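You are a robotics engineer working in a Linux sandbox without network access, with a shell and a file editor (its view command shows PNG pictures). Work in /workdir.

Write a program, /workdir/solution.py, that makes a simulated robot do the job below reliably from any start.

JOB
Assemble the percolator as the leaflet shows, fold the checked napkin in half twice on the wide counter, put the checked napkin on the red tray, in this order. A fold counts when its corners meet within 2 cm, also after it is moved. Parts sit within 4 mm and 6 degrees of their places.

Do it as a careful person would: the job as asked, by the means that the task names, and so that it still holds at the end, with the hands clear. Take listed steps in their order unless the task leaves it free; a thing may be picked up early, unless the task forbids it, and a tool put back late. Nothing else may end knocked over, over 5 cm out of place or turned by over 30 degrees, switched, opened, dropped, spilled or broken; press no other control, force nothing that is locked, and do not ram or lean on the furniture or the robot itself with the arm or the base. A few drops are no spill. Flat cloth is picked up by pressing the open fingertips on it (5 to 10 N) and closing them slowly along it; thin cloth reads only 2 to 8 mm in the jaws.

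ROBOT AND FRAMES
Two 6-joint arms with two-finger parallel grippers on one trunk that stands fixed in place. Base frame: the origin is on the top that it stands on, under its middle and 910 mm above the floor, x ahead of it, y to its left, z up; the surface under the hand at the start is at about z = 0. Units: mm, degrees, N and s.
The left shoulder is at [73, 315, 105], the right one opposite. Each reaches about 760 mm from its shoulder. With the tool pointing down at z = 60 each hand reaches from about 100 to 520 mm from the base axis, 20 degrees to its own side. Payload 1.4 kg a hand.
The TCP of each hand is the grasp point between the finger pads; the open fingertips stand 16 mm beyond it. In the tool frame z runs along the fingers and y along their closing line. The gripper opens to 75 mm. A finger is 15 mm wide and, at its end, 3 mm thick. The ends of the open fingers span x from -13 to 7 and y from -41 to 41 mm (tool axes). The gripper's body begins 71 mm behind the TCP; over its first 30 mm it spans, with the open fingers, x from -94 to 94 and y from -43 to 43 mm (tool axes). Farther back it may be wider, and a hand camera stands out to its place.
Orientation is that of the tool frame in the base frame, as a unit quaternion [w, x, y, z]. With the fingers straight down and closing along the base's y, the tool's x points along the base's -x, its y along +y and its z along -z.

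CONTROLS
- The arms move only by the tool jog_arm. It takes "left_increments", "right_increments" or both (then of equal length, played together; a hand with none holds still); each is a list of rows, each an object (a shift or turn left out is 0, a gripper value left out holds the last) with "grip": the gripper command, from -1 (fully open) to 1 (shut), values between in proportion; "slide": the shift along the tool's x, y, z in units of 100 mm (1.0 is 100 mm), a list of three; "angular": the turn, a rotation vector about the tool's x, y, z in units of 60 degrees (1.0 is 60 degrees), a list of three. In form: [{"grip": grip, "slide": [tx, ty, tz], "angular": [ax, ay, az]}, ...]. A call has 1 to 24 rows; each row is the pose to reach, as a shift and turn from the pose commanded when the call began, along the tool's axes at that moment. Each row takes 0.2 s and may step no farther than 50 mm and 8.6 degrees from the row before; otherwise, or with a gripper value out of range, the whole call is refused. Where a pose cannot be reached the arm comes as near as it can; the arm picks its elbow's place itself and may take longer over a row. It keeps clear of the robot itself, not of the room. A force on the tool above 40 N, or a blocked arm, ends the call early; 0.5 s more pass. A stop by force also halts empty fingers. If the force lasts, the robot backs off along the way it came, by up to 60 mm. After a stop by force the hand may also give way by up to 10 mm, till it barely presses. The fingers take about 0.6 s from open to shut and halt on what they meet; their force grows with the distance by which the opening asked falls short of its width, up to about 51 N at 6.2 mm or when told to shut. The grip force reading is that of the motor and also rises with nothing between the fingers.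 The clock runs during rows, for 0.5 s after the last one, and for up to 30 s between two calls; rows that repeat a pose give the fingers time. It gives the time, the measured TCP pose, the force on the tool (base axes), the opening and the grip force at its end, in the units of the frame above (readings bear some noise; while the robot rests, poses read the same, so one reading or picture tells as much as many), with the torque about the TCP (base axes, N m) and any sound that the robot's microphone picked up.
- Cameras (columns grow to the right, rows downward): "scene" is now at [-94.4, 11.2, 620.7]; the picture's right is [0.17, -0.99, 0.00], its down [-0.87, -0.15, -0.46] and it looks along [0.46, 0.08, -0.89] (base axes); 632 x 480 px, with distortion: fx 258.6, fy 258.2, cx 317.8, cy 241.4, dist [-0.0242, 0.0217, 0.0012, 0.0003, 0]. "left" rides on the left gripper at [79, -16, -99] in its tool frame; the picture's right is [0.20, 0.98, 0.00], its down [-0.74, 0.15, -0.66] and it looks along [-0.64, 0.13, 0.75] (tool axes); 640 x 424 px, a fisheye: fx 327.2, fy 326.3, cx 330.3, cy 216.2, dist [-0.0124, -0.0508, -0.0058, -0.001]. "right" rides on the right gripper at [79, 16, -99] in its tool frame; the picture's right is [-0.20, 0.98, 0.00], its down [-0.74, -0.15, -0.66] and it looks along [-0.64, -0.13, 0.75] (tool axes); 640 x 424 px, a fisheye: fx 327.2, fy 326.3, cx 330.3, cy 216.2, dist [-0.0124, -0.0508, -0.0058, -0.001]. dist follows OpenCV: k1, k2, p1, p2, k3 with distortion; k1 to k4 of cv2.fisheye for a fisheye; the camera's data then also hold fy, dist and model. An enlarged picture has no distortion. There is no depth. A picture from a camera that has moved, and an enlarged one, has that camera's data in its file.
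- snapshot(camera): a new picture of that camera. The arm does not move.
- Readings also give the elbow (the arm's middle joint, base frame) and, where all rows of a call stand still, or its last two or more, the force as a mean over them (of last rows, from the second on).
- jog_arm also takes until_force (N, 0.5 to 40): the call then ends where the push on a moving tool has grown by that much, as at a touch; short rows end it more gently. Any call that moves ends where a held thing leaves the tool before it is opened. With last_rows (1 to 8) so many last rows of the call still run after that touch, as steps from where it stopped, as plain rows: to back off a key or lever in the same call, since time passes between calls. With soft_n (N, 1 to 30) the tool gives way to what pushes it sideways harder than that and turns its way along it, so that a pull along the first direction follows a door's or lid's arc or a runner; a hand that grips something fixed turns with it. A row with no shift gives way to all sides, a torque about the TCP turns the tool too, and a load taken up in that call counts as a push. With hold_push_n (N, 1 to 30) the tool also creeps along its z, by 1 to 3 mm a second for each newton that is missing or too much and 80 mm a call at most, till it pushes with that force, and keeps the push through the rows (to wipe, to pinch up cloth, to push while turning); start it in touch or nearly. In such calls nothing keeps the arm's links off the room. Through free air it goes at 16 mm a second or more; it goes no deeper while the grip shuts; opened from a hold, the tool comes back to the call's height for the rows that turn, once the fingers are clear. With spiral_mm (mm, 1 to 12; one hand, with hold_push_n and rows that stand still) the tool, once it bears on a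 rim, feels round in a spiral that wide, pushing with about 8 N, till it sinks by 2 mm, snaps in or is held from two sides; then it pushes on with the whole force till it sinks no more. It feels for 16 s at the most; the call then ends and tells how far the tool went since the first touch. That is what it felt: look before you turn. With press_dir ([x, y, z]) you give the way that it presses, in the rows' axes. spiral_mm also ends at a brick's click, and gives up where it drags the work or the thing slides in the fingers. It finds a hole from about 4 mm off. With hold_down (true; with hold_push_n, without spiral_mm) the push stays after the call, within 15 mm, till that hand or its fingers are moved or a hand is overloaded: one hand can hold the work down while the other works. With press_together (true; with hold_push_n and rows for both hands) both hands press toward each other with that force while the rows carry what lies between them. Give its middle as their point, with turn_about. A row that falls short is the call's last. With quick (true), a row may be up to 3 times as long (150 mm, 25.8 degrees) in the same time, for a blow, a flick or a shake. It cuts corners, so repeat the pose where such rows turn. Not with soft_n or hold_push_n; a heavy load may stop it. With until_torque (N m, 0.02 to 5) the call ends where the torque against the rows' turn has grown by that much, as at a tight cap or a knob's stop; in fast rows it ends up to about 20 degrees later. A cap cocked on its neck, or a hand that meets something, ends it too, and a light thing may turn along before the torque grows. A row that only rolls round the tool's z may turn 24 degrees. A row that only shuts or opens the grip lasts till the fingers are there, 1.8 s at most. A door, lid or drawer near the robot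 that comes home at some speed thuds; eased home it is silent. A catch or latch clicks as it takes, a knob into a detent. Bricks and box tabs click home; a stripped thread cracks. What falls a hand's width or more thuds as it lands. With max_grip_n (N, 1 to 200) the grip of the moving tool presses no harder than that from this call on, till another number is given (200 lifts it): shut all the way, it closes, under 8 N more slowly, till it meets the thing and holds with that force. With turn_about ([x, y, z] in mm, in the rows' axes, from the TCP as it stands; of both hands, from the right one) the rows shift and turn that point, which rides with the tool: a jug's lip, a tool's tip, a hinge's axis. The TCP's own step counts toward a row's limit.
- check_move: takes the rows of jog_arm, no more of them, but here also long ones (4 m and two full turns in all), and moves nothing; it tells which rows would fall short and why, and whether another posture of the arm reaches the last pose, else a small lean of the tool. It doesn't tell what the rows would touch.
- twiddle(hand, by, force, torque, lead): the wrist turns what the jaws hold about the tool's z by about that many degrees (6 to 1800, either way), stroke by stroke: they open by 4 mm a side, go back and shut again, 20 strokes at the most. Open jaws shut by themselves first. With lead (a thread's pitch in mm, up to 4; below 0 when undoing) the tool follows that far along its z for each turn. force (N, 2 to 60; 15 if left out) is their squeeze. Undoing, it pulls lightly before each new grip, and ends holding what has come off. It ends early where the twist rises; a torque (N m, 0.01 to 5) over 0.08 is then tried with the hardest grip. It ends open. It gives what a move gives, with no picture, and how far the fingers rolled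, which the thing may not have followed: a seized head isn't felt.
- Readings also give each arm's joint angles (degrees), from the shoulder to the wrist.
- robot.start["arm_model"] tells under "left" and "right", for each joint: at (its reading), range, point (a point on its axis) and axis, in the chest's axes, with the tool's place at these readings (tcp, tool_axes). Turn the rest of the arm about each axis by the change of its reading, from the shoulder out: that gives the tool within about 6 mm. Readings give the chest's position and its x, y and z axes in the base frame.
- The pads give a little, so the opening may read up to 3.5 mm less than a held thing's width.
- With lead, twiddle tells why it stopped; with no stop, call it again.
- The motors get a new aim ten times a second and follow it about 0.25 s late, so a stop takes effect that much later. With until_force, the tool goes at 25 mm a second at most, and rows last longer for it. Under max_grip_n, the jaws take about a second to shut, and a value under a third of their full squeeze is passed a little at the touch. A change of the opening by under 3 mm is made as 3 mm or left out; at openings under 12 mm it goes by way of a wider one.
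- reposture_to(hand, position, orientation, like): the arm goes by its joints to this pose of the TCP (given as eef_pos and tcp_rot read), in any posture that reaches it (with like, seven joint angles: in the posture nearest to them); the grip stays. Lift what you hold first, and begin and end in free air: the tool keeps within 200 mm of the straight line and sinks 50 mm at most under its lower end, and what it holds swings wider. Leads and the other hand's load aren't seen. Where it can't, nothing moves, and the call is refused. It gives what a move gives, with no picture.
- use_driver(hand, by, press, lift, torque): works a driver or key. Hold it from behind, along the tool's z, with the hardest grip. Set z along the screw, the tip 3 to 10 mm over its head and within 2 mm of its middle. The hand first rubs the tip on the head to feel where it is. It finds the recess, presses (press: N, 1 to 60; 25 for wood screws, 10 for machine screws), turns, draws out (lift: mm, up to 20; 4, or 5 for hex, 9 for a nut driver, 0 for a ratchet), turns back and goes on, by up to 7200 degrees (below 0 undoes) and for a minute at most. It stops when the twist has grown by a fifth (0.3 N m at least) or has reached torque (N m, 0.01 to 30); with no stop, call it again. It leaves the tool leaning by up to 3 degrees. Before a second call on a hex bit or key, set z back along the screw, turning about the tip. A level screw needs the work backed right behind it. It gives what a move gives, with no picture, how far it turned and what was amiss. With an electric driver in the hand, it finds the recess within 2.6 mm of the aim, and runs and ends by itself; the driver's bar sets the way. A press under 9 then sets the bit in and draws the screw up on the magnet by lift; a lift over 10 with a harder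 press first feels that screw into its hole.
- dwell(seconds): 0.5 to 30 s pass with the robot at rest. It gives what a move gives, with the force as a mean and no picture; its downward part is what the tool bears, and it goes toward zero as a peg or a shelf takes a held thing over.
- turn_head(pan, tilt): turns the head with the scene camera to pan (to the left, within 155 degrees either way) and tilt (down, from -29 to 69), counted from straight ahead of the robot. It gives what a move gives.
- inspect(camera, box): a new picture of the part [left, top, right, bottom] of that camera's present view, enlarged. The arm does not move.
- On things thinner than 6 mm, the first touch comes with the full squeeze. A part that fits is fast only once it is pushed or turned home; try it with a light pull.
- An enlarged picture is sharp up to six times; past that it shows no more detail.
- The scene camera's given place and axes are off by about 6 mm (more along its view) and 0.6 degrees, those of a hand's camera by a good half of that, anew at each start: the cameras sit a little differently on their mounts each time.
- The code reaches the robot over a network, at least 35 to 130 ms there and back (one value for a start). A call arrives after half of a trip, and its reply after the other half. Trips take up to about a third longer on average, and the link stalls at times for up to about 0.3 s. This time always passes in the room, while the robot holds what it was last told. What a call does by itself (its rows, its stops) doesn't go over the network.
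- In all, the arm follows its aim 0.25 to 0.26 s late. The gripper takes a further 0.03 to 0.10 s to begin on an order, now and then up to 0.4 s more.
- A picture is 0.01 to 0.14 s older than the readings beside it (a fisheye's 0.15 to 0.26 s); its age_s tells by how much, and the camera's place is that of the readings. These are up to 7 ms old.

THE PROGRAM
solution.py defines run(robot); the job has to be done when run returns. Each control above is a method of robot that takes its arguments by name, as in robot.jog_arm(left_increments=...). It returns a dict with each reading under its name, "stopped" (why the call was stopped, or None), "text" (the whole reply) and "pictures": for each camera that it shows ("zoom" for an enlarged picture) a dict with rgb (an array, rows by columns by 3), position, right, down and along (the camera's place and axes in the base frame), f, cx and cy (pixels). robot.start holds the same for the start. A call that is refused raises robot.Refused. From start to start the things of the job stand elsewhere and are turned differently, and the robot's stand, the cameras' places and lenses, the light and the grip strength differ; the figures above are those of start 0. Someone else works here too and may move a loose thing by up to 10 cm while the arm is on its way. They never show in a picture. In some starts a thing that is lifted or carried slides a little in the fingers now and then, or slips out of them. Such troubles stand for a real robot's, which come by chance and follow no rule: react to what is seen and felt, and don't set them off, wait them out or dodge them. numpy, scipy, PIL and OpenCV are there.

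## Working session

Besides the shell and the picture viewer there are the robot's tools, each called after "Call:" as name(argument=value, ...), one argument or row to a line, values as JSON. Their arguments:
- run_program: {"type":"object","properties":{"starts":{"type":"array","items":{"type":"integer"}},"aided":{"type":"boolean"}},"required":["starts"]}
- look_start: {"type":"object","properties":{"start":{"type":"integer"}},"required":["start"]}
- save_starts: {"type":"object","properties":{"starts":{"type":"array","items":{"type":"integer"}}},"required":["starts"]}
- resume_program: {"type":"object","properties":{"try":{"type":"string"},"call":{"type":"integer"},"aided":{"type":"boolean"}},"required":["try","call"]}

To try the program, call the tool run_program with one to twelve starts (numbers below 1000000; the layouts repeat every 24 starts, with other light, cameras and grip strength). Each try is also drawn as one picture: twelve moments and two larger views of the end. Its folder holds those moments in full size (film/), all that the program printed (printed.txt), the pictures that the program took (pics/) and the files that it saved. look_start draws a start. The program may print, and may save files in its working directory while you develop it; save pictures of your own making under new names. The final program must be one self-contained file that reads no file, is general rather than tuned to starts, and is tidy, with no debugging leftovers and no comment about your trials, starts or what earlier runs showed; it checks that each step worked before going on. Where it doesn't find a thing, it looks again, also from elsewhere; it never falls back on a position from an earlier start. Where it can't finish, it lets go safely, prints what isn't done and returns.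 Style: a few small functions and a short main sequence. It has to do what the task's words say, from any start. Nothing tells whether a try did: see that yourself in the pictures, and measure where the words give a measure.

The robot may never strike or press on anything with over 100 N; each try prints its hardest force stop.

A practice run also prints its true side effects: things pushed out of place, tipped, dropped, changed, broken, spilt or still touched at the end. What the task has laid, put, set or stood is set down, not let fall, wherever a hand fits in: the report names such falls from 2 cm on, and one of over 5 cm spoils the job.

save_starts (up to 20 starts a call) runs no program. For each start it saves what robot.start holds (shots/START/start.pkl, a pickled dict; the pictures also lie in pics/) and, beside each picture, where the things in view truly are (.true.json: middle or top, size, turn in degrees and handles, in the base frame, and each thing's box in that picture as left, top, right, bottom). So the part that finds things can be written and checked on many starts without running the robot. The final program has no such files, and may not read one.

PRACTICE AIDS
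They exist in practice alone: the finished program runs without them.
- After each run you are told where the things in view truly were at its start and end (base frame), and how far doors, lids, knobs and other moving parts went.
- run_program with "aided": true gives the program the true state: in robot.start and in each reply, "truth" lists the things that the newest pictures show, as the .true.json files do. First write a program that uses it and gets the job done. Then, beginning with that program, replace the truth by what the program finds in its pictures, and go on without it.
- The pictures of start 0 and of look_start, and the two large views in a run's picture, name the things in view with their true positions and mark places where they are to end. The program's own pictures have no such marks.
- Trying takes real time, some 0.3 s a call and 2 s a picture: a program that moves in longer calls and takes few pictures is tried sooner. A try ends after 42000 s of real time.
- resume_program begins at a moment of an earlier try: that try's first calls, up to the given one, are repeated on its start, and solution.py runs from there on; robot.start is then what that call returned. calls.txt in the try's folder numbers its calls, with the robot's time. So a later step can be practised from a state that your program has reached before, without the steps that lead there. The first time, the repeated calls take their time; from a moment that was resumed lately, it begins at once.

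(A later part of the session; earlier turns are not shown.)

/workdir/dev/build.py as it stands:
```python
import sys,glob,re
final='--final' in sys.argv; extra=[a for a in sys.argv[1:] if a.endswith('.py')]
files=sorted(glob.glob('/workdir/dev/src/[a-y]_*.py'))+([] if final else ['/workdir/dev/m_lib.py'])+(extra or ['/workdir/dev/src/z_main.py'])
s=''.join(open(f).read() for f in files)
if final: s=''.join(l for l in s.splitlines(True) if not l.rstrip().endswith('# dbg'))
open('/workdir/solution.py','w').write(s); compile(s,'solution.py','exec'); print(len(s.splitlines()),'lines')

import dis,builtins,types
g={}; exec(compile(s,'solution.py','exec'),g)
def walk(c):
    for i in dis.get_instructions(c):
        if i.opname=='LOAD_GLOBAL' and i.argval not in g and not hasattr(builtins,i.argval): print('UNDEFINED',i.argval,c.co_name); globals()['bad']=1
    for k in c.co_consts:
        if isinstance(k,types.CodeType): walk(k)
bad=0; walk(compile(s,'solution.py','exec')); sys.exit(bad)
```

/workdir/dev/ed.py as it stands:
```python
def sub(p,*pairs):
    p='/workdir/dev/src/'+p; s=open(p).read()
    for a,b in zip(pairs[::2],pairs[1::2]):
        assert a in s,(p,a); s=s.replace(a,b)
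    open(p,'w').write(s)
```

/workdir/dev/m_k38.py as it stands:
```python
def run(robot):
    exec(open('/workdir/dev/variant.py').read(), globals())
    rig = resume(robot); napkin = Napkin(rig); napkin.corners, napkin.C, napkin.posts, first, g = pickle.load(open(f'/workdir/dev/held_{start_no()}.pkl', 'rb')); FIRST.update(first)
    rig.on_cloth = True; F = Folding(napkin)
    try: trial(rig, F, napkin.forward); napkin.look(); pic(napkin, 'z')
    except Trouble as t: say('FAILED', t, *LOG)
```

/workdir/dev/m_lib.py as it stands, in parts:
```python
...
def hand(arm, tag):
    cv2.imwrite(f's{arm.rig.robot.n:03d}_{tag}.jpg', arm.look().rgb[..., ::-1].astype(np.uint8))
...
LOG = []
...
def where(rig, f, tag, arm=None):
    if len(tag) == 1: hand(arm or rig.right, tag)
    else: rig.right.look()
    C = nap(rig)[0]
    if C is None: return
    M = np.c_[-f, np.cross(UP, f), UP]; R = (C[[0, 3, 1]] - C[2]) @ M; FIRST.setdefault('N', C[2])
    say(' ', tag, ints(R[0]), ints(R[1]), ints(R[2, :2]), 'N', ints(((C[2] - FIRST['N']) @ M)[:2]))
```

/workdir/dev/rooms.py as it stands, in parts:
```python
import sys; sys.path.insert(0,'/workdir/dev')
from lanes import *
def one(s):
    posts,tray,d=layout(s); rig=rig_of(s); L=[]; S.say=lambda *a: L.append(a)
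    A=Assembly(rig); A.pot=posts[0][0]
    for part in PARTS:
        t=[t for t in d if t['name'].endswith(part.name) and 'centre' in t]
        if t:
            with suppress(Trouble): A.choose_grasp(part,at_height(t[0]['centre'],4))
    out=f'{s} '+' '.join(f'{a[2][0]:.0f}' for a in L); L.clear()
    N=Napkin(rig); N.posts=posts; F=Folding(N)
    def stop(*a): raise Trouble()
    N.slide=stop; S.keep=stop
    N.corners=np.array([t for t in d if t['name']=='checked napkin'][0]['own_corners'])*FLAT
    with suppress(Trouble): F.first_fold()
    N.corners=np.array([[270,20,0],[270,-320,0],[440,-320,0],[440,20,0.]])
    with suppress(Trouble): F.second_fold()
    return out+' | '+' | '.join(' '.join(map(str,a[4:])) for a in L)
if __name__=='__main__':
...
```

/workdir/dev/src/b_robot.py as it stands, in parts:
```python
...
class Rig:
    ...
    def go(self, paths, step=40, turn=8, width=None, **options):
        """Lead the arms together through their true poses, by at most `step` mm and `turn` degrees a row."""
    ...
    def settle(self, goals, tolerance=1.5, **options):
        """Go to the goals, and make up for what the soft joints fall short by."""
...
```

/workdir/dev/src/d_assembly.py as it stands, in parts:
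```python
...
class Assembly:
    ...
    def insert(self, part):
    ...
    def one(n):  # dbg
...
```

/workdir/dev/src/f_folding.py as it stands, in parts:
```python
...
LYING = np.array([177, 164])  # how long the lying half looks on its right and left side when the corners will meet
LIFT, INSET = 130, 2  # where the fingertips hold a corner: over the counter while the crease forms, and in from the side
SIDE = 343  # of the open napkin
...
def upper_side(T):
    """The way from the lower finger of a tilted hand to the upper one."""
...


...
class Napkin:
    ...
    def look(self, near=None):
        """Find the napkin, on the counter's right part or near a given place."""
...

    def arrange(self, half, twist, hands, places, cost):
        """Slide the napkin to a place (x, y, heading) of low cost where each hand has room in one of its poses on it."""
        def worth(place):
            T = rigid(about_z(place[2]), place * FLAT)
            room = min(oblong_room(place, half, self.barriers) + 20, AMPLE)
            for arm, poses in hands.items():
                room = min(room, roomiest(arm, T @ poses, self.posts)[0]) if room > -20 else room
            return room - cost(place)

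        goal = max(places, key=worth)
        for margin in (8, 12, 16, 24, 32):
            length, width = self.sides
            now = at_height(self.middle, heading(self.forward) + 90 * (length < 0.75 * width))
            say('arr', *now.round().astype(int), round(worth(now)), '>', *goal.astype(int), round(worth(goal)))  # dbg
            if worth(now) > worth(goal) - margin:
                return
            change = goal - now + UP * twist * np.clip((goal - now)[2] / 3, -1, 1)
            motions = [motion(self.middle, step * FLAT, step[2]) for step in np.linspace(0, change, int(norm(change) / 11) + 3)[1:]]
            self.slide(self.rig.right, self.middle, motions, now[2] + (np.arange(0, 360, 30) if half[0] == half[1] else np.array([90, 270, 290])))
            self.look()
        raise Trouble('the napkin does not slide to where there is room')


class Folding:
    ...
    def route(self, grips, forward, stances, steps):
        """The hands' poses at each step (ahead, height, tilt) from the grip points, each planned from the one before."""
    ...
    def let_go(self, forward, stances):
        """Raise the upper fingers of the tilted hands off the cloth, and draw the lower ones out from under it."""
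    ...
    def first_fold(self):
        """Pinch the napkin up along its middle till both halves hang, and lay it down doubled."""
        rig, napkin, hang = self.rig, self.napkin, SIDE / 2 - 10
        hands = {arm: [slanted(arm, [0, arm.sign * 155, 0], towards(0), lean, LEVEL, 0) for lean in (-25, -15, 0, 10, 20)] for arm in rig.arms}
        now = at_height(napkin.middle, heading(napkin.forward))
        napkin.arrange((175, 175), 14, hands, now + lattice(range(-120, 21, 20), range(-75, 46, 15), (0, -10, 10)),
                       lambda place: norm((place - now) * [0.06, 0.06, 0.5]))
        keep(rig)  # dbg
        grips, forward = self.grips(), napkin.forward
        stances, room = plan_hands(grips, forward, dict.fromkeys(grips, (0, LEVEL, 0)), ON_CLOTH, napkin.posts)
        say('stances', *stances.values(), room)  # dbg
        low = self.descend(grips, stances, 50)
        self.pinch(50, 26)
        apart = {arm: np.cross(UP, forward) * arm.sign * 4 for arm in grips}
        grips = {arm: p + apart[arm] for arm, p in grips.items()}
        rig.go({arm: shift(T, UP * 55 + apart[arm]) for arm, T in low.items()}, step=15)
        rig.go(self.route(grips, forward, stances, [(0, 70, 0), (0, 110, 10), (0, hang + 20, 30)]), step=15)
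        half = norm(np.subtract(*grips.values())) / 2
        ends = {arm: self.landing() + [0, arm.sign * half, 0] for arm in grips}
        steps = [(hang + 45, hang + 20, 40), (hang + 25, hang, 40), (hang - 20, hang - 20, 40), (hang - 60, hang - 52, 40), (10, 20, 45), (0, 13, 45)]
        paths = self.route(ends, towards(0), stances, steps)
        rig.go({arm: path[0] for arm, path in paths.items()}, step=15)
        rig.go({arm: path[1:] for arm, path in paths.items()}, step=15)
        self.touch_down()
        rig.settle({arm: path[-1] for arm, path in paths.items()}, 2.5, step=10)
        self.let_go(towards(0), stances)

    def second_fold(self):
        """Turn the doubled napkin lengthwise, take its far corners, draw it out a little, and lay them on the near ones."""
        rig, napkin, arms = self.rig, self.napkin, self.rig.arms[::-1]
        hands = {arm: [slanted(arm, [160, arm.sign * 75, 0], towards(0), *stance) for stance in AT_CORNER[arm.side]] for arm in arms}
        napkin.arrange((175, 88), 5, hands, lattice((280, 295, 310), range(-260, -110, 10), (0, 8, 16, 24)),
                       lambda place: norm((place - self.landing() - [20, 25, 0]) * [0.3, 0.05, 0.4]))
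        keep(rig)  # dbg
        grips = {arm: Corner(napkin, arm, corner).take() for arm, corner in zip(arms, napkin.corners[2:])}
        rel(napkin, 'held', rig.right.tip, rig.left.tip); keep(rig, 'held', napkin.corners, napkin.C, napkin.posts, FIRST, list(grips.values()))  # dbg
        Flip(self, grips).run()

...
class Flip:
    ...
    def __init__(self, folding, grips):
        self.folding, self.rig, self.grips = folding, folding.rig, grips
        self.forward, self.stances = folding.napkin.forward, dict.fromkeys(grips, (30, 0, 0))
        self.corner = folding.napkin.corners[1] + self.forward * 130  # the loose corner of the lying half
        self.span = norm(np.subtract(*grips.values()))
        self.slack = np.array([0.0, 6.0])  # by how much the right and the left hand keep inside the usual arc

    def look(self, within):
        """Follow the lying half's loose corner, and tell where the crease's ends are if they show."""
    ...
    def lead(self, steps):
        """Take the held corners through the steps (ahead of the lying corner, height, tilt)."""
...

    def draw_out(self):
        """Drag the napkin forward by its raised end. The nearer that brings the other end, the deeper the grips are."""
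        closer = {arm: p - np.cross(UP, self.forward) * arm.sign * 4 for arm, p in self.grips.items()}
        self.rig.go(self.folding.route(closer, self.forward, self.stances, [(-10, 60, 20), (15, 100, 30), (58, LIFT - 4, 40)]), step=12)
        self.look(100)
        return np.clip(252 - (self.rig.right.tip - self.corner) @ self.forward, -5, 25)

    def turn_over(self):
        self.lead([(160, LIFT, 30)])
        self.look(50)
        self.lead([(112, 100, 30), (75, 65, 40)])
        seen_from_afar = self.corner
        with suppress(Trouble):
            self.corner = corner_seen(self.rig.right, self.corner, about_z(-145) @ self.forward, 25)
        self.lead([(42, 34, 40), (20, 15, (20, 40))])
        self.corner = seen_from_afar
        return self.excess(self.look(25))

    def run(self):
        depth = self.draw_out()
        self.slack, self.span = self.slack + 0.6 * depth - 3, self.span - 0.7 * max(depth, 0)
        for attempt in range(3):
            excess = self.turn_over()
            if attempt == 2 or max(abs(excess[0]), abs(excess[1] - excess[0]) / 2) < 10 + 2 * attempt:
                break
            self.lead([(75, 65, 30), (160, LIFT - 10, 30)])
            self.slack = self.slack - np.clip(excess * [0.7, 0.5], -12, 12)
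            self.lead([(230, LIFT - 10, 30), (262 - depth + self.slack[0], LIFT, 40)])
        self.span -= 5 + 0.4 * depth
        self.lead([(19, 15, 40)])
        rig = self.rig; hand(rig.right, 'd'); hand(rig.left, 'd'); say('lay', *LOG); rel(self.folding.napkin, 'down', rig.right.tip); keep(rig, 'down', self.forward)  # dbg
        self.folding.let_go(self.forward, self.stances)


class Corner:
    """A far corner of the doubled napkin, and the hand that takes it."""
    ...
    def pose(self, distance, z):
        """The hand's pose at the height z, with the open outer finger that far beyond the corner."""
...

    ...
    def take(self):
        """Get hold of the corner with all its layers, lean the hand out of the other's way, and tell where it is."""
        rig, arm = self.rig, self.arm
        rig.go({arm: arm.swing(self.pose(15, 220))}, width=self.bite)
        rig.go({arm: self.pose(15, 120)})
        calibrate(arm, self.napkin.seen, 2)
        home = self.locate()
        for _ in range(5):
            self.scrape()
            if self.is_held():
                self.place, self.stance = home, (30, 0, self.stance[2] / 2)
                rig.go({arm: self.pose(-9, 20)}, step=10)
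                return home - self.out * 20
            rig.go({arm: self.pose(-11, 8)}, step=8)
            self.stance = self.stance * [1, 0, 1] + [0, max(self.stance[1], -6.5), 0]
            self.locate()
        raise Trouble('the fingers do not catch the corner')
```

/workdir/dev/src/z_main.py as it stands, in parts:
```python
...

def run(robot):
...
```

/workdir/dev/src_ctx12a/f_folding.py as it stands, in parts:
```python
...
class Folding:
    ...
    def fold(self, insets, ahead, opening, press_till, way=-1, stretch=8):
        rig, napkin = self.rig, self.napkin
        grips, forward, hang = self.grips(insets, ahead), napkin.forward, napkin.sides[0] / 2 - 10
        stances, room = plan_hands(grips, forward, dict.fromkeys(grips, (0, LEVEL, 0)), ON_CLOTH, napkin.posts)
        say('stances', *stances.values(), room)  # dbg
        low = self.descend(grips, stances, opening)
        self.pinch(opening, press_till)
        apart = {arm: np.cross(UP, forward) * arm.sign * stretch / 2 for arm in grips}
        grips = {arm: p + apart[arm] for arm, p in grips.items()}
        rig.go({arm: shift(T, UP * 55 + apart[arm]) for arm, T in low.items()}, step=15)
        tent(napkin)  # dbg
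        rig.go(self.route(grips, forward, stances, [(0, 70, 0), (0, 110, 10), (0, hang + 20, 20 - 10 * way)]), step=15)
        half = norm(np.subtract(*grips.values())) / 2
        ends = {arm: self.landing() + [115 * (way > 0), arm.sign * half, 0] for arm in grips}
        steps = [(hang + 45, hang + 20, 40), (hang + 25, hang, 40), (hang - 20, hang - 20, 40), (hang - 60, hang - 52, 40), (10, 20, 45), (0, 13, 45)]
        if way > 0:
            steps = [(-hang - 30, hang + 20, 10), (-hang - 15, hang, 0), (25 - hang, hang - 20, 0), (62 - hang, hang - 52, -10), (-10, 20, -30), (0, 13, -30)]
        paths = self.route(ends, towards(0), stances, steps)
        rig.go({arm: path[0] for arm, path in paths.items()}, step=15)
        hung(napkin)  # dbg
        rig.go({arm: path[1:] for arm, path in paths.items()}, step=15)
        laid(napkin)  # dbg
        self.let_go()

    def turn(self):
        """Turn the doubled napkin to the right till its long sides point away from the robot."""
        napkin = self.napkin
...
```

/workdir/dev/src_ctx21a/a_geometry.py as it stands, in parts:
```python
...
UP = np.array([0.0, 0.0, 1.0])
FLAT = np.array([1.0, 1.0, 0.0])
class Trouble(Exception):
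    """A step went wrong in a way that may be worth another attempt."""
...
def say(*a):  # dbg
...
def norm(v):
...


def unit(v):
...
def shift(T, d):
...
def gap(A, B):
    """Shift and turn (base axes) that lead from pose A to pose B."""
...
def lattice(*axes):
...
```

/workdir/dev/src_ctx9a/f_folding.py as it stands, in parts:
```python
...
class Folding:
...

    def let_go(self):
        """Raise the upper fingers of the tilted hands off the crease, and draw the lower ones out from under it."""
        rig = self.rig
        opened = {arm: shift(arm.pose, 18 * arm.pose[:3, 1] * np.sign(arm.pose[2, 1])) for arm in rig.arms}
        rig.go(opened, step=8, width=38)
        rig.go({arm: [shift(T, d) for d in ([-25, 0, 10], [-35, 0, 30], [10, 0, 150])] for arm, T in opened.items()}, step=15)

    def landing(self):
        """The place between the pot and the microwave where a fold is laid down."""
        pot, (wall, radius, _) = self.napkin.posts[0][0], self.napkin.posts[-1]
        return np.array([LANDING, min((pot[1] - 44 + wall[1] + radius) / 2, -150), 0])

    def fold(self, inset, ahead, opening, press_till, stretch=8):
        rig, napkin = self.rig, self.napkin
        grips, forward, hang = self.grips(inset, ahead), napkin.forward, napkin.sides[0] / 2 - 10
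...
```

```bash
cd /workdir && cp -r dev/src dev/src_ctx22a && head -20 dev/lanes.py && python3 - <<'E'
import sys; sys.path.insert(0,'dev')
from ed import sub
sub('f_folding',"now + lattice(range(-120, 21, 20), range(-75, 46, 15), (0, -10, 10))","now + lattice(range(-135, 46, 15), range(-90, 61, 15), [0])")
E
python3 dev/build.py && time python3 dev/rooms.py | cut -d'|' -f2 | nl -v0 | tr -s ' \t' ' ' | tr '\n' ';'
```

```text
import sys,json,glob,pickle; sys.path.insert(0,'/workdir')
import solution as S
from solution import *
from multiprocessing import Pool
def layout(s):
    d=json.load(open(glob.glob(f'/workdir/shots/{s}/**/*scene*.true.json',recursive=True)[0])); d=d if isinstance(d,list) else d.get('things',d)
    g=lambda n:[t for t in d if t['name']==n and 'centre' in t][0]
    t=g('percolator'); pot=at_height(t['centre'],0)+9.5*towards(t['yaw']); h=-towards(t['yaw']); tr=g('red tray'); front=g('microwave door')['centre'][1]+10
    posts=[(pot,44,118),(pot,10,150),(pot+65*h,15,110),(pot-50*h,10,118),(MAST,30,600),(np.array([330,front-5000,0]),5000,300),(np.array([295,front-20,0]),70,300)]
    return posts,rigid(about_z(tr['yaw']),at_height(tr['centre'],0)),d
class R: pass
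def rig_of(s):
    r=R(); r.start=pickle.load(open(f'/workdir/shots/{s}/start.pkl','rb')); return Rig(r)
def one(s):
    posts,tray,_=layout(s); rig=rig_of(s); N=Napkin(rig); N.posts=posts; B=N.barriers
    path=plan_lane(np.array([270.,-150,8]),tray,B,rig.left.base); e=path[-1]
    tow=np.array([towed(e,tray[:3,3],f) for f in np.linspace(0,1,20)]); way=towards(e[2]+45); g=e*FLAT+way*110
    hand=max(rig.left.clearance(tips_at(g,e[2]+45+a,l),posts)[0] for a in (-90,90) for l in (0,-15,15,-30,30))
    return f'{s} pot {posts[0][0][:2].round()} tray {tray[:2,3].round()} end {e.round()} slide {oblong_room(path,(90,90),B).min():.0f} tow {oblong_room(tow,(90,90),B).min():.0f} turn {tow[-1,2]-e[2]:.0f} r {norm(g-rig.left.base):.0f} off {off_tray(tray,e*FLAT+way*138):.0f} hand {hand:.0f}'.replace('.','')
if __name__=='__main__':
1785 lines
 0 -3 > 377 -247 1 15 ; 1 -20 > 385 -181 -1 14 ; 2 -31 > 327 -249 -2 14 ; 3 20 > 386 -164 20 20 ; 4 20 > 370 -198 3 20 ; 5 19 > 348 -195 14 19 ; 6 -22 > 295 -142 0 15 ; 7 -21 > 270 -159 8 15 ; 8 -19 > 285 -251 10 16 ; 9 -9 > 365 -204 6 18 ; 10 20 > 369 -138 -4 20 ; 11 -14 > 345 -221 7 17 ; 12 6 > 334 -228 1 18 ; 13 14 > 441 -151 -5 18 ; 14 -199 > 316 -282 -5 13 ; 15 -35 > 302 -182 -1 12 ; 16 3 > 298 -230 0 19 ; 17 0 > 370 -207 10 17 ; 18 19 > 371 -252 7 19 ; 19 -3 > 296 -142 0 18 ; 20 7 > 318 -200 0 14 ; 21 -14 > 356 -308 -2 14 ; 22 -22 > 291 -143 2 17 ; 23 -13 > 275 -157 10 12 ;Traceback (most recent call last):
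  File "<stdin>", line 3, in <module>
  File "/workdir/dev/ed.py", line 2, in sub
    p='/workdir/dev/src/'+p; s=open(p).read()
                               ~~~~^^^
FileNotFoundError: [Errno 2] No such file or directory: '/workdir/dev/src/f_folding'

real	1m4.417s
user	2m6.431s
sys	0m0.156s
```

```bash
cd /workdir && python3 - <<'E'
import sys; sys.path.insert(0,'dev')
from ed import sub
sub('f_folding.py',"now + lattice(range(-120, 21, 20), range(-75, 46, 15), (0, -10, 10))","now + lattice(range(-135, 46, 15), range(-90, 61, 15), [0])")
E
python3 dev/build.py && python3 dev/rooms.py | cut -d'|' -f2 | nl -v0 | tr -s ' \t' ' ' | tr '\n' ';'
```

```text
1785 lines
 0 -3 > 387 -247 1 16 ; 1 -20 > 430 -226 8 16 ; 2 -31 > 317 -234 -2 14 ; 3 20 > 386 -164 20 20 ; 4 20 > 370 -198 3 20 ; 5 19 > 348 -195 14 19 ; 6 -22 > 290 -142 0 15 ; 7 -21 > 280 -159 8 16 ; 8 -19 > 280 -251 10 16 ; 9 -9 > 355 -189 6 18 ; 10 20 > 369 -138 -4 20 ; 11 -14 > 320 -206 7 17 ; 12 6 > 339 -243 1 18 ; 13 14 > 436 -166 -5 18 ; 14 -199 > 311 -282 -5 13 ; 15 -35 > 297 -212 -11 2 ; 16 3 > 303 -245 0 19 ; 17 0 > 380 -207 10 17 ; 18 19 > 371 -252 7 19 ; 19 -3 > 291 -127 0 18 ; 20 7 > 403 -230 -9 15 ; 21 -14 > 291 -293 -2 14 ; 22 -22 > 291 -143 2 17 ; 23 -13 > 440 -127 0 6 ;
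```

```bash
cd /workdir && python3 - <<'E'
import sys; sys.path.insert(0,'dev')
from ed import sub
sub('f_folding.py',"def arrange(self, half, twist, hands, places, cost):","def arrange(self, half, hands, places, cost):",
"UP * twist * np.clip","UP * 5 * np.clip",
"napkin.arrange((175, 175), 14, hands,","napkin.arrange((175, 175), hands,",
"lambda place: norm((place - now) * [0.06, 0.06, 0.5]))","lambda place: 0.06 * norm(place - now))",
"napkin.arrange((175, 88), 5, hands,","napkin.arrange((175, 88), hands,",
"""        rig.settle({arm: path[-1] for arm, path in paths.items()}, 2.5, step=10)
""","""        rig.settle({arm: shift(path[-1], [0, -4 * arm.sign, 0]) for arm, path in paths.items()}, 2.5, step=10)
""")
E
cat > dev/variant.py <<'E'
def trial(rig, F, forward):
    L, R = rig.arms; left = np.cross(UP, forward); N = F.napkin
    goals = {L: shift(L.pose, -left * 12), R: shift(R.pose, left * 18)}
    for k in range(2): rig.settle(goals, 2, step=8)
    grips = {a: a.tip * FLAT for a in (R, L)}
    paths = F.route(grips, forward, dict.fromkeys(grips, (30, 0, 0)), [(50, 65, 30), (130, 110, 30)])
    rig.go(paths, step=12); rig.settle({a: p[-1] for a, p in paths.items()}, 3)
    start = R.tip; l0 = L.pose
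    for k in [1] * 9 + [-1] * 9:
        rig.go({L: shift(L.pose, left * 5 * k)}); say(k, *[round(x, 1) for x in ((L.tip - R.tip) @ left, (R.tip - start) @ left, np.degrees(gap(l0, L.pose)[3:] @ forward), 100 * R.moment @ forward, 100 * L.moment @ forward)])
        if rig.robot.n % 3 == 0: hand(L, 'p')
    raise Trouble('end')
E
python3 dev/build.py dev/m_k38.py
```

```text
1769 lines
UNDEFINED trial run
```

Call:
resume_program(
  try="157_start162",
  call=333,
  aided=true,
)

```text
start 162: the program ran to its end; ended at 461 s after 35 calls; force stops 0; side effects: gingham napkin is still touched; picture: runs/160_start162/film.png
truly, at the start (base frame, mm): percolator middle [439.0, 66.0, 58.0], turned 9.0 degrees; pump stem middle [260.0, 223.0, 56.0], turned -161.0 degrees; coil spring middle [303.0, 296.0, 12.0], turned -161.0 degrees; coffee strainer middle [381.0, 257.0, 22.0], turned -161.0 degrees; spreader disc middle [339.0, 382.0, 10.0], turned -161.0 degrees; percolator lid middle [224.0, 335.0, 24.0], turned -161.0 degrees; checked napkin middle [376.0, -256.0, 0.0], its own corners [[175.0, -107.0, 1.0], [229.0, -446.0, 1.0], [568.0, -398.0, 1.0], [513.0, -60.0, 1.0]], 100% lying open; wide counter top [400.0, 20.0, 0.0], turned -90.0 degrees; red tray top [297.0, 299.0, 4.0], turned -161.0 degrees; red tray middle [297.0, 299.0, 6.0], turned -161.0 degrees; microwave door middle [481.0, -543.0, 144.0], turned to 0.0 degrees (shut 0.0, open 100.0); microwave time dial middle [236.0, -518.0, 149.0], turned to 0.0 degrees (shut 0.0, open 330.0); microwave stop button middle [258.0, -527.0, 47.0], slid to -0.0 (shut 0.0, open 2.0); percolator leaflet middle [680.0, 210.0, 133.0], turned -99.0 degrees; microwave start button middle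 [214.0, -527.0, 47.0], slid to -0.0 (shut 0.0, open 2.0); splint basket middle [630.0, 630.0, 43.0], turned -180.0 degrees
truly, at the end (base frame, mm): percolator middle [439.0, 65.0, 58.0], turned 9.0 degrees; percolator lid middle [449.0, 66.0, 129.0], turned 108.0 degrees; checked napkin middle [378.0, -201.0, 32.0], its own corners [[406.0, -269.0, 118.0], [263.0, -275.0, 1.0], [253.0, -274.0, 1.0], [410.0, -273.0, 110.0]], 30% lying open; wide counter top [400.0, 20.0, 0.0], turned -90.0 degrees; red tray top [298.0, 299.0, 4.0], turned -161.0 degrees; microwave door middle [481.0, -543.0, 144.0], turned to 0.0 degrees (shut 0.0, open 100.0); microwave time dial middle [236.0, -518.0, 149.0], turned to 0.0 degrees (shut 0.0, open 330.0); microwave stop button middle [258.0, -527.0, 47.0], slid to -0.0 (shut 0.0, open 2.0); microwave start button middle [214.0, -527.0, 47.0], slid to -0.0 (shut 0.0, open 2.0)
truly, parts that move: microwave door turns from 0 (shut) to 100 (open) degrees: 0 at the start, 0 to 0 on the way, 0 at the end; microwave time dial turns from 0 (shut) to 330 (open) degrees: 0 at the start, 0 to 0 on the way, 0 at the end; microwave stop button slides from 0 (shut) to 2 (open) mm: -0 at the start, -0 to -0 on the way, -0 at the end; microwave start button slides from 0 (shut) to 2 (open) mm: -0 at the start, -0 to -0 on the way, -0 at the end; toaster cancel button slides from 0 (shut) to 2 (open) mm: -0 at the start, -0 to -0 on the way, -0 at the end; toaster browning dial turns from 0 (shut) to 250 (open) degrees: 100 at the start, 100 to 100 on the way, 100 at the end; microwave turntable turns from 0 (shut) to 90 (open) degrees: 0 at the start, 0 to 0 on the way, 0 at the end
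```

```bash
cd /workdir; cat runs/160_*/out.txt
```

```text
resumed with stored state
1 93.30 0.50 1.00 -3.20 2.80
1 97.40 0.50 0.70 -3.90 1.20
1 102.20 0.50 0.70 -2.30 1.90
1 105.50 0.50 0.20 -4.00 -2.10
1 108.40 0.60 -0.20 -5.20 -0.10
1 109.60 1.60 -0.70 -4.10 -0.90
1 111.10 2.90 -1.00 -5.00 -3.00
1 112.20 3.90 -1.40 -2.90 2.90
1 113.60 5.40 -1.80 -4.10 -3.10
-1 112.10 5.50 -2.00 -0.20 -8.00
-1 110.30 5.50 -1.40 -1.10 -5.80
-1 108.60 5.50 -1.00 3.00 -7.80
-1 105.90 5.50 -0.60 1.90 -5.90
-1 103.00 5.00 -0.30 5.00 0.90
-1 99.90 4.40 -0.10 4.90 -0.80
-1 95.90 4.30 0.00 4.00 -3.90
-1 90.90 4.20 0.10 5.90 -4.80
-1 86.00 4.20 0.10 4.90 -5.80
FAILED end
```

```bash
cd /workdir && cat dev/m_k26.py && python3 - <<'E'
import sys; sys.path.insert(0,'dev')
from ed import sub
sub('f_folding.py',
"LIFT, INSET = 130, 2 ","LIFT, INSET = 130, 12 ",
"""        self.span = norm(np.subtract(*grips.values()))
""","""        self.span = None
""",
'''    def draw_out(self):
        """Drag the napkin forward by its raised end. The nearer that brings the other end, the deeper the grips are."""
        closer = {arm: p - np.cross(UP, self.forward) * arm.sign * 4 for arm, p in self.grips.items()}
        self.rig.go(self.folding.route(closer, self.forward, self.stances, [(-10, 60, 20), (15, 100, 30), (58, LIFT - 4, 40)]), step=12)
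        self.look(100)
''','''    def taut_span(self):
        """Part the hands till the cloth between them tugs at the resting one."""
        left, right = self.rig.arms
        way = unit(left.tip - right.tip)
        for step in range(14):
            rest = right.tip
            self.rig.go({left: shift(left.pose, way * 5)})
            LOG.append(f'{(left.tip - right.tip) @ way:.0f}' + f'+{(right.tip - rest) @ way:.1f}' * int(abs((right.tip - rest) @ way) > 0.25))  # dbg
            if step and (right.tip - rest) @ way > 0.7:
                break
        return norm(left.tip - right.tip)

    def draw_out(self):
        """Drag the napkin forward by its raised end. The nearer that brings the other end, the deeper the grips are."""
        closer = {arm: p - np.cross(UP, self.forward) * arm.sign * 6 for arm, p in self.grips.items()}
        self.rig.go(self.folding.route(closer, self.forward, self.stances, [(5, 60, 20), (30, 100, 30), (75, LIFT - 4, 40)]), step=12)
        self.span = self.taut_span() - 11
        say('span', *LOG[:1], *LOG[-3:]); LOG.clear()  # dbg
        self.look(100)
''',
"""        self.lead([(42, 34, 40), (20, 15, (20, 40))])""","""        self.lead([(45, 34, 40), (24, 15, (20, 40))])""",
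'''    def run(self):
        depth = self.draw_out()
        self.slack, self.span = self.slack + 0.6 * depth - 3, self.span - 0.7 * max(depth, 0)
''','''    def let_go(self):
        """One hand after the other opens a little and combs its corner out."""
        rig = self.rig
        for arm in rig.arms:
            rig.go({arm: shift(arm.pose, 9 * upper_side(arm.pose))}, step=4, width=20)
            points = {other: other.tip + np.cross(UP, self.forward) * other.sign * 28 for other in rig.arms}
            rig.go({arm: self.folding.route(points, self.forward, self.stances, [(-35, 0, 30), (-38, 35, 30)])[arm]}, step=10)
            where(rig, self.forward, 'p', arm)  # dbg
        rig.go(self.folding.route({arm: arm.tip for arm in rig.arms}, self.forward, self.stances, [(30, 120, 45)]), step=15)

    def run(self):
        depth = self.draw_out()
        self.slack = self.slack + 0.6 * depth - 3
''',
"""        self.span -= 5 + 0.4 * depth
        self.lead([(19, 15, 40)])
""","""        self.lead([(26, 15, 40)])
""",
"self.folding.let_go(self.forward, self.stances)\n\n\nclass Corner","self.let_go()\n\n\nclass Corner",
"""                rig.go({arm: self.pose(-9, 20)}, step=10)
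                return home - self.out * 20
""","""                rig.go({arm: self.pose(self.bite / 2 - 40, 20)}, step=10)
                return home - self.out * 40
""")
E
python3 dev/build.py dev/m_k26.py
```

```text
def run(robot):
    if robot.start['t'] > 1: rig = resume(robot); napkin = Napkin(rig); quiet(napkin.look); napkin.posts = posts(rig)
    else: rig, napkin = setup(robot)
    rig.on_cloth = True; F = Folding(napkin)
    def pic(tag): m = napkin.middle; cv2.imwrite(f's999_{tag}.jpg', cv2.resize(rig.scene(m[0] + np.array([-130, 130]), m[1] + np.array([-150, 150])).rgb[..., ::-1].astype(np.uint8), (632, 480)))
    try:
        if napkin.sides.min() > 250: F.first_fold(); napkin.look()
        if napkin.sides.max() > 250: F.second_fold(); napkin.look(); pic('z')
        keep(rig)
    except Trouble as t: say('FAILED', t)
1796 lines
```

Call:
run_program(
  starts=[168,169,170,171,172,173,174,175,176,177,183,191],
  aided=true,
)

```text
start 168: the program ran to its end; ended at 321 s after 232 calls; force stops 0; side effects: none; picture: runs/161_start168/film.png
truly, at the start (base frame, mm): percolator middle [365.0, 108.0, 58.0], turned 176.0 degrees; pump stem middle [224.0, 380.0, 56.0], turned 122.0 degrees; coil spring middle [305.0, 354.0, 12.0], turned 122.0 degrees; coffee strainer middle [285.0, 269.0, 22.0], turned 122.0 degrees; spreader disc middle [397.0, 338.0, 10.0], turned 122.0 degrees; percolator lid middle [326.0, 440.0, 24.0], turned 122.0 degrees; checked napkin middle [422.0, -206.0, 0.0], its own corners [[238.0, -36.0, 1.0], [255.0, -379.0, 1.0], [597.0, -368.0, 1.0], [579.0, -26.0, 1.0]], 100% lying open; wide counter top [400.0, 70.0, 0.0], turned -90.0 degrees; red tray top [307.0, 360.0, 4.0], turned 122.0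 degrees; red tray middle [307.0, 360.0, 6.0], turned 122.0 degrees; microwave door middle [481.0, -493.0, 144.0], turned to 0.0 degrees (shut 0.0, open 100.0); microwave time dial middle [236.0, -468.0, 149.0], turned to 0.0 degrees (shut 0.0, open 330.0); microwave stop button middle [258.0, -477.0, 47.0], slid to -0.0 (shut 0.0, open 2.0); microwave start button middle [214.0, -477.0, 47.0], slid to -0.0 (shut 0.0, open 2.0); orange t-shirt middle [195.0, 794.0, 2.0], its own corners (two of the hem, then the upper outer ends) [[362.0, 1025.0, 2.0], [29.0, 1025.0, 2.0], [-57.0, 679.0, 3.0], [447.0, 679.0, 3.0]], the middle of its top edge [195.0, 591.0, 2.0], 100% lying open; microwave turntable middle [472.0, -663.0, 49.0], turned to 0.0 degrees (shut 0.0, open 90.0)
truly, at the end (base frame, mm): percolator middle [365.0, 108.0, 58.0], turned 176.0 degrees; pump stem middle [224.0, 380.0, 56.0], turned 122.0 degrees; coil spring middle [305.0, 354.0, 12.0], turned 122.0 degrees; coffee strainer middle [285.0, 269.0, 22.0], turned 122.0 degrees; spreader disc middle [397.0, 338.0, 10.0], turned 122.0 degrees; percolator lid middle [326.0, 440.0, 24.0], turned 122.0 degrees; checked napkin middle [357.0, -178.0, 5.0], its own corners [[296.0, -255.0, 6.0], [276.0, -260.0, 1.0], [267.0, -258.0, 1.0], [296.0, -256.0, 11.0]], 28% lying open; wide counter top [400.0, 70.0, 0.0], turned -90.0 degrees; red tray top [307.0, 360.0, 4.0], turned 122.0 degrees; microwave time dial middle [236.0, -468.0, 149.0], turned to 0.0 degrees (shut 0.0, open 330.0); microwave door middle [481.0, -493.0, 144.0], turned to 0.0 degrees (shut 0.0, open 100.0); microwave stop button middle [258.0, -477.0, 47.0], slid to -0.0 (shut 0.0, open 2.0); red tray middle [307.0, 360.0, 6.0], turned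 122.0 degrees; microwave start button middle [214.0, -477.0, 47.0], slid to -0.0 (shut 0.0, open 2.0); glass dish middle [425.0, -678.0, 296.0], turned 180.0 degrees
truly, parts that move: microwave door turns from 0 (shut) to 100 (open) degrees: 0 at the start, 0 to 0 on the way, 0 at the end; microwave time dial turns from 0 (shut) to 330 (open) degrees: 0 at the start, 0 to 0 on the way, 0 at the end; microwave stop button slides from 0 (shut) to 2 (open) mm: -0 at the start, -0 to -0 on the way, -0 at the end; microwave start button slides from 0 (shut) to 2 (open) mm: -0 at the start, -0 to -0 on the way, -0 at the end; microwave turntable turns from 0 (shut) to 90 (open) degrees: 0 at the start, 0 to 0 on the way, 0 at the end; toaster cancel button slides from 0 (shut) to 2 (open) mm: -0 at the start, -0 to -0 on the way, -0 at the end; toaster browning dial turns from 0 (shut) to 250 (open) degrees: 100 at the start, 100 to 100 on the way, 100 at the end

start 169: the program ran to its end; ended at 281 s after 202 calls; force stops 0; side effects: none; picture: runs/161_start169/film.png
truly, at the start (base frame, mm): percolator middle [271.0, 50.0, 58.0], turned -2.0 degrees; pump stem middle [380.0, 369.0, 56.0], turned 3.0 degrees; coil spring middle [319.0, 310.0, 12.0], turned 3.0 degrees; coffee strainer middle [254.0, 368.0, 22.0], turned 3.0 degrees; spreader disc middle [261.0, 237.0, 10.0], turned 3.0 degrees; percolator lid middle [385.0, 251.0, 24.0], turned 3.0 degrees; checked napkin middle [390.0, -229.0, 0.0], its own corners [[187.0, -82.0, 1.0], [245.0, -421.0, 1.0], [583.0, -370.0, 1.0], [525.0, -31.0, 1.0]], 100% lying open; wide counter top [400.0, 20.0, 0.0], turned -90.0 degrees; red tray top [324.0, 306.0, 4.0], turned 3.0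 degrees; red tray middle [324.0, 306.0, 6.0], turned 3.0 degrees; microwave door middle [481.0, -543.0, 144.0], turned to 0.0 degrees (shut 0.0, open 100.0); microwave time dial middle [236.0, -518.0, 149.0], turned to 0.0 degrees (shut 0.0, open 330.0); microwave stop button middle [258.0, -527.0, 47.0], slid to -0.0 (shut 0.0, open 2.0); microwave start button middle [214.0, -527.0, 47.0], slid to -0.0 (shut 0.0, open 2.0); percolator leaflet middle [699.0, 154.0, 133.0], turned -96.0 degrees; splint basket middle [630.0, 630.0, 43.0], turned -180.0 degrees
truly, at the end (base frame, mm): percolator middle [271.0, 50.0, 58.0], turned -2.0 degrees; pump stem middle [380.0, 369.0, 56.0], turned 3.0 degrees; coil spring middle [319.0, 310.0, 12.0], turned 3.0 degrees; coffee strainer middle [254.0, 368.0, 22.0], turned 3.0 degrees; spreader disc middle [261.0, 237.0, 10.0], turned 3.0 degrees; percolator lid middle [385.0, 251.0, 24.0], turned 3.0 degrees; checked napkin middle [360.0, -204.0, 4.0], its own corners [[289.0, -278.0, 13.0], [278.0, -279.0, 1.0], [270.0, -272.0, 1.0], [291.0, -272.0, 10.0]], 28% lying open; wide counter top [400.0, 20.0, 0.0], turned -90.0 degrees; red tray top [324.0, 306.0, 4.0], turned 3.0 degrees; microwave time dial middle [236.0, -518.0, 149.0], turned to 0.0 degrees (shut 0.0, open 330.0); microwave door middle [481.0, -543.0, 144.0], turned to 0.0 degrees (shut 0.0, open 100.0); red tray middle [324.0, 306.0, 6.0], turned 3.0 degrees; microwave stop button middle [258.0, -527.0, 47.0], slid to -0.0 (shut 0.0, open 2.0); microwave start button middle [214.0, -527.0, 47.0], slid to -0.0 (shut 0.0, open 2.0); glass dish middle [425.0, -728.0, 296.0], turned 180.0 degrees
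truly, parts that move: microwave door turns from 0 (shut) to 100 (open) degrees: 0 at the start, 0 to 0 on the way, 0 at the end; microwave time dial turns from 0 (shut) to 330 (open) degrees: 0 at the start, 0 to 0 on the way, 0 at the end; microwave stop button slides from 0 (shut) to 2 (open) mm: -0 at the start, -0 to -0 on the way, -0 at the end; microwave start button slides from 0 (shut) to 2 (open) mm: -0 at the start, -0 to -0 on the way, -0 at the end; microwave turntable turns from 0 (shut) to 90 (open) degrees: 0 at the start, 0 to 0 on the way, 0 at the end; toaster cancel button slides from 0 (shut) to 2 (open) mm: -0 at the start, -0 to -0 on the way, -0 at the end; toaster browning dial turns from 0 (shut) to 250 (open) degrees: 100 at the start, 100 to 100 on the way, 100 at the end

start 170: the program ran to its end; ended at 305 s after 221 calls; force stops 0; side effects: none; picture: runs/161_start170/film.png
truly, at the start (base frame, mm): percolator middle [431.0, 58.0, 58.0], turned 157.0 degrees; pump stem middle [255.0, 235.0, 56.0], turned 179.0 degrees; coil spring middle [320.0, 289.0, 12.0], turned 179.0 degrees; coffee strainer middle [381.0, 226.0, 22.0], turned 179.0 degrees; spreader disc middle [383.0, 358.0, 10.0], turned 179.0 degrees; percolator lid middle [259.0, 353.0, 24.0], turned 179.0 degrees; checked napkin middle [412.0, -269.0, 0.0], its own corners [[240.0, -87.0, 1.0], [234.0, -430.0, 1.0], [575.0, -442.0, 1.0], [582.0, -100.0, 1.0]], 100% lying open; wide counter top [400.0, 20.0, 0.0], turned -90.0 degrees; red tray top [316.0, 294.0, 4.0], turned 179.0 degrees; red tray middle [316.0, 294.0, 6.0], turned 179.0 degrees; microwave door middle [481.0, -543.0, 144.0], turned to 0.0 degrees (shut 0.0, open 100.0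); microwave time dial middle [236.0, -518.0, 149.0], turned to 0.0 degrees (shut 0.0, open 330.0); microwave stop button middle [258.0, -527.0, 47.0], slid to -0.0 (shut 0.0, open 2.0); microwave start button middle [214.0, -527.0, 47.0], slid to -0.0 (shut 0.0, open 2.0); percolator leaflet middle [741.0, 104.0, 133.0], turned -89.0 degrees; splint basket middle [630.0, 630.0, 43.0], turned -180.0 degrees
truly, at the end (base frame, mm): percolator middle [431.0, 58.0, 58.0], turned 157.0 degrees; pump stem middle [255.0, 235.0, 56.0], turned 179.0 degrees; coil spring middle [320.0, 289.0, 12.0], turned 179.0 degrees; coffee strainer middle [381.0, 226.0, 22.0], turned 179.0 degrees; spreader disc middle [383.0, 358.0, 10.0], turned 179.0 degrees; percolator lid middle [259.0, 353.0, 24.0], turned 179.0 degrees; checked napkin middle [349.0, -219.0, 4.0], its own corners [[290.0, -303.0, 4.0], [268.0, -300.0, 1.0], [262.0, -299.0, 1.0], [295.0, -288.0, 5.0]], 28% lying open; wide counter top [400.0, 20.0, 0.0], turned -90.0 degrees; red tray top [316.0, 294.0, 4.0], turned 179.0 degrees; microwave time dial middle [236.0, -518.0, 149.0], turned to 0.0 degrees (shut 0.0, open 330.0); microwave door middle [481.0, -543.0, 144.0], turned to 0.0 degrees (shut 0.0, open 100.0); red tray middle [316.0, 294.0, 6.0], turned 179.0 degrees; microwave stop button middle [258.0, -527.0, 47.0], slid to -0.0 (shut 0.0, open 2.0); microwave start button middle [214.0, -527.0, 47.0], slid to -0.0 (shut 0.0, open 2.0)
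truly, parts that move: microwave door turns from 0 (shut) to 100 (open) degrees: 0 at the start, 0 to 0 on the way, 0 at the end; microwave time dial turns from 0 (shut) to 330 (open) degrees: 0 at the start, 0 to 0 on the way, 0 at the end; microwave stop button slides from 0 (shut) to 2 (open) mm: -0 at the start, -0 to -0 on the way, -0 at the end; microwave start button slides from 0 (shut) to 2 (open) mm: -0 at the start, -0 to -0 on the way, -0 at the end; microwave turntable turns from 0 (shut) to 90 (open) degrees: 0 at the start, 0 to 0 on the way, 0 at the end; toaster cancel button slides from 0 (shut) to 2 (open) mm: -0 at the start, -0 to -0 on the way, -0 at the end; toaster browning dial turns from 0 (shut) to 250 (open) degrees: 100 at the start, 100 to 100 on the way, 100 at the end; back bar stool seat turns from -90 (shut) to 90 (open) degrees: 0 at the start, 0 to 0 on the way, 0 at the end

start 171: the program ran to its end; ended at 257 s after 182 calls; force stops 0; side effects: none; picture: runs/161_start171/film.png
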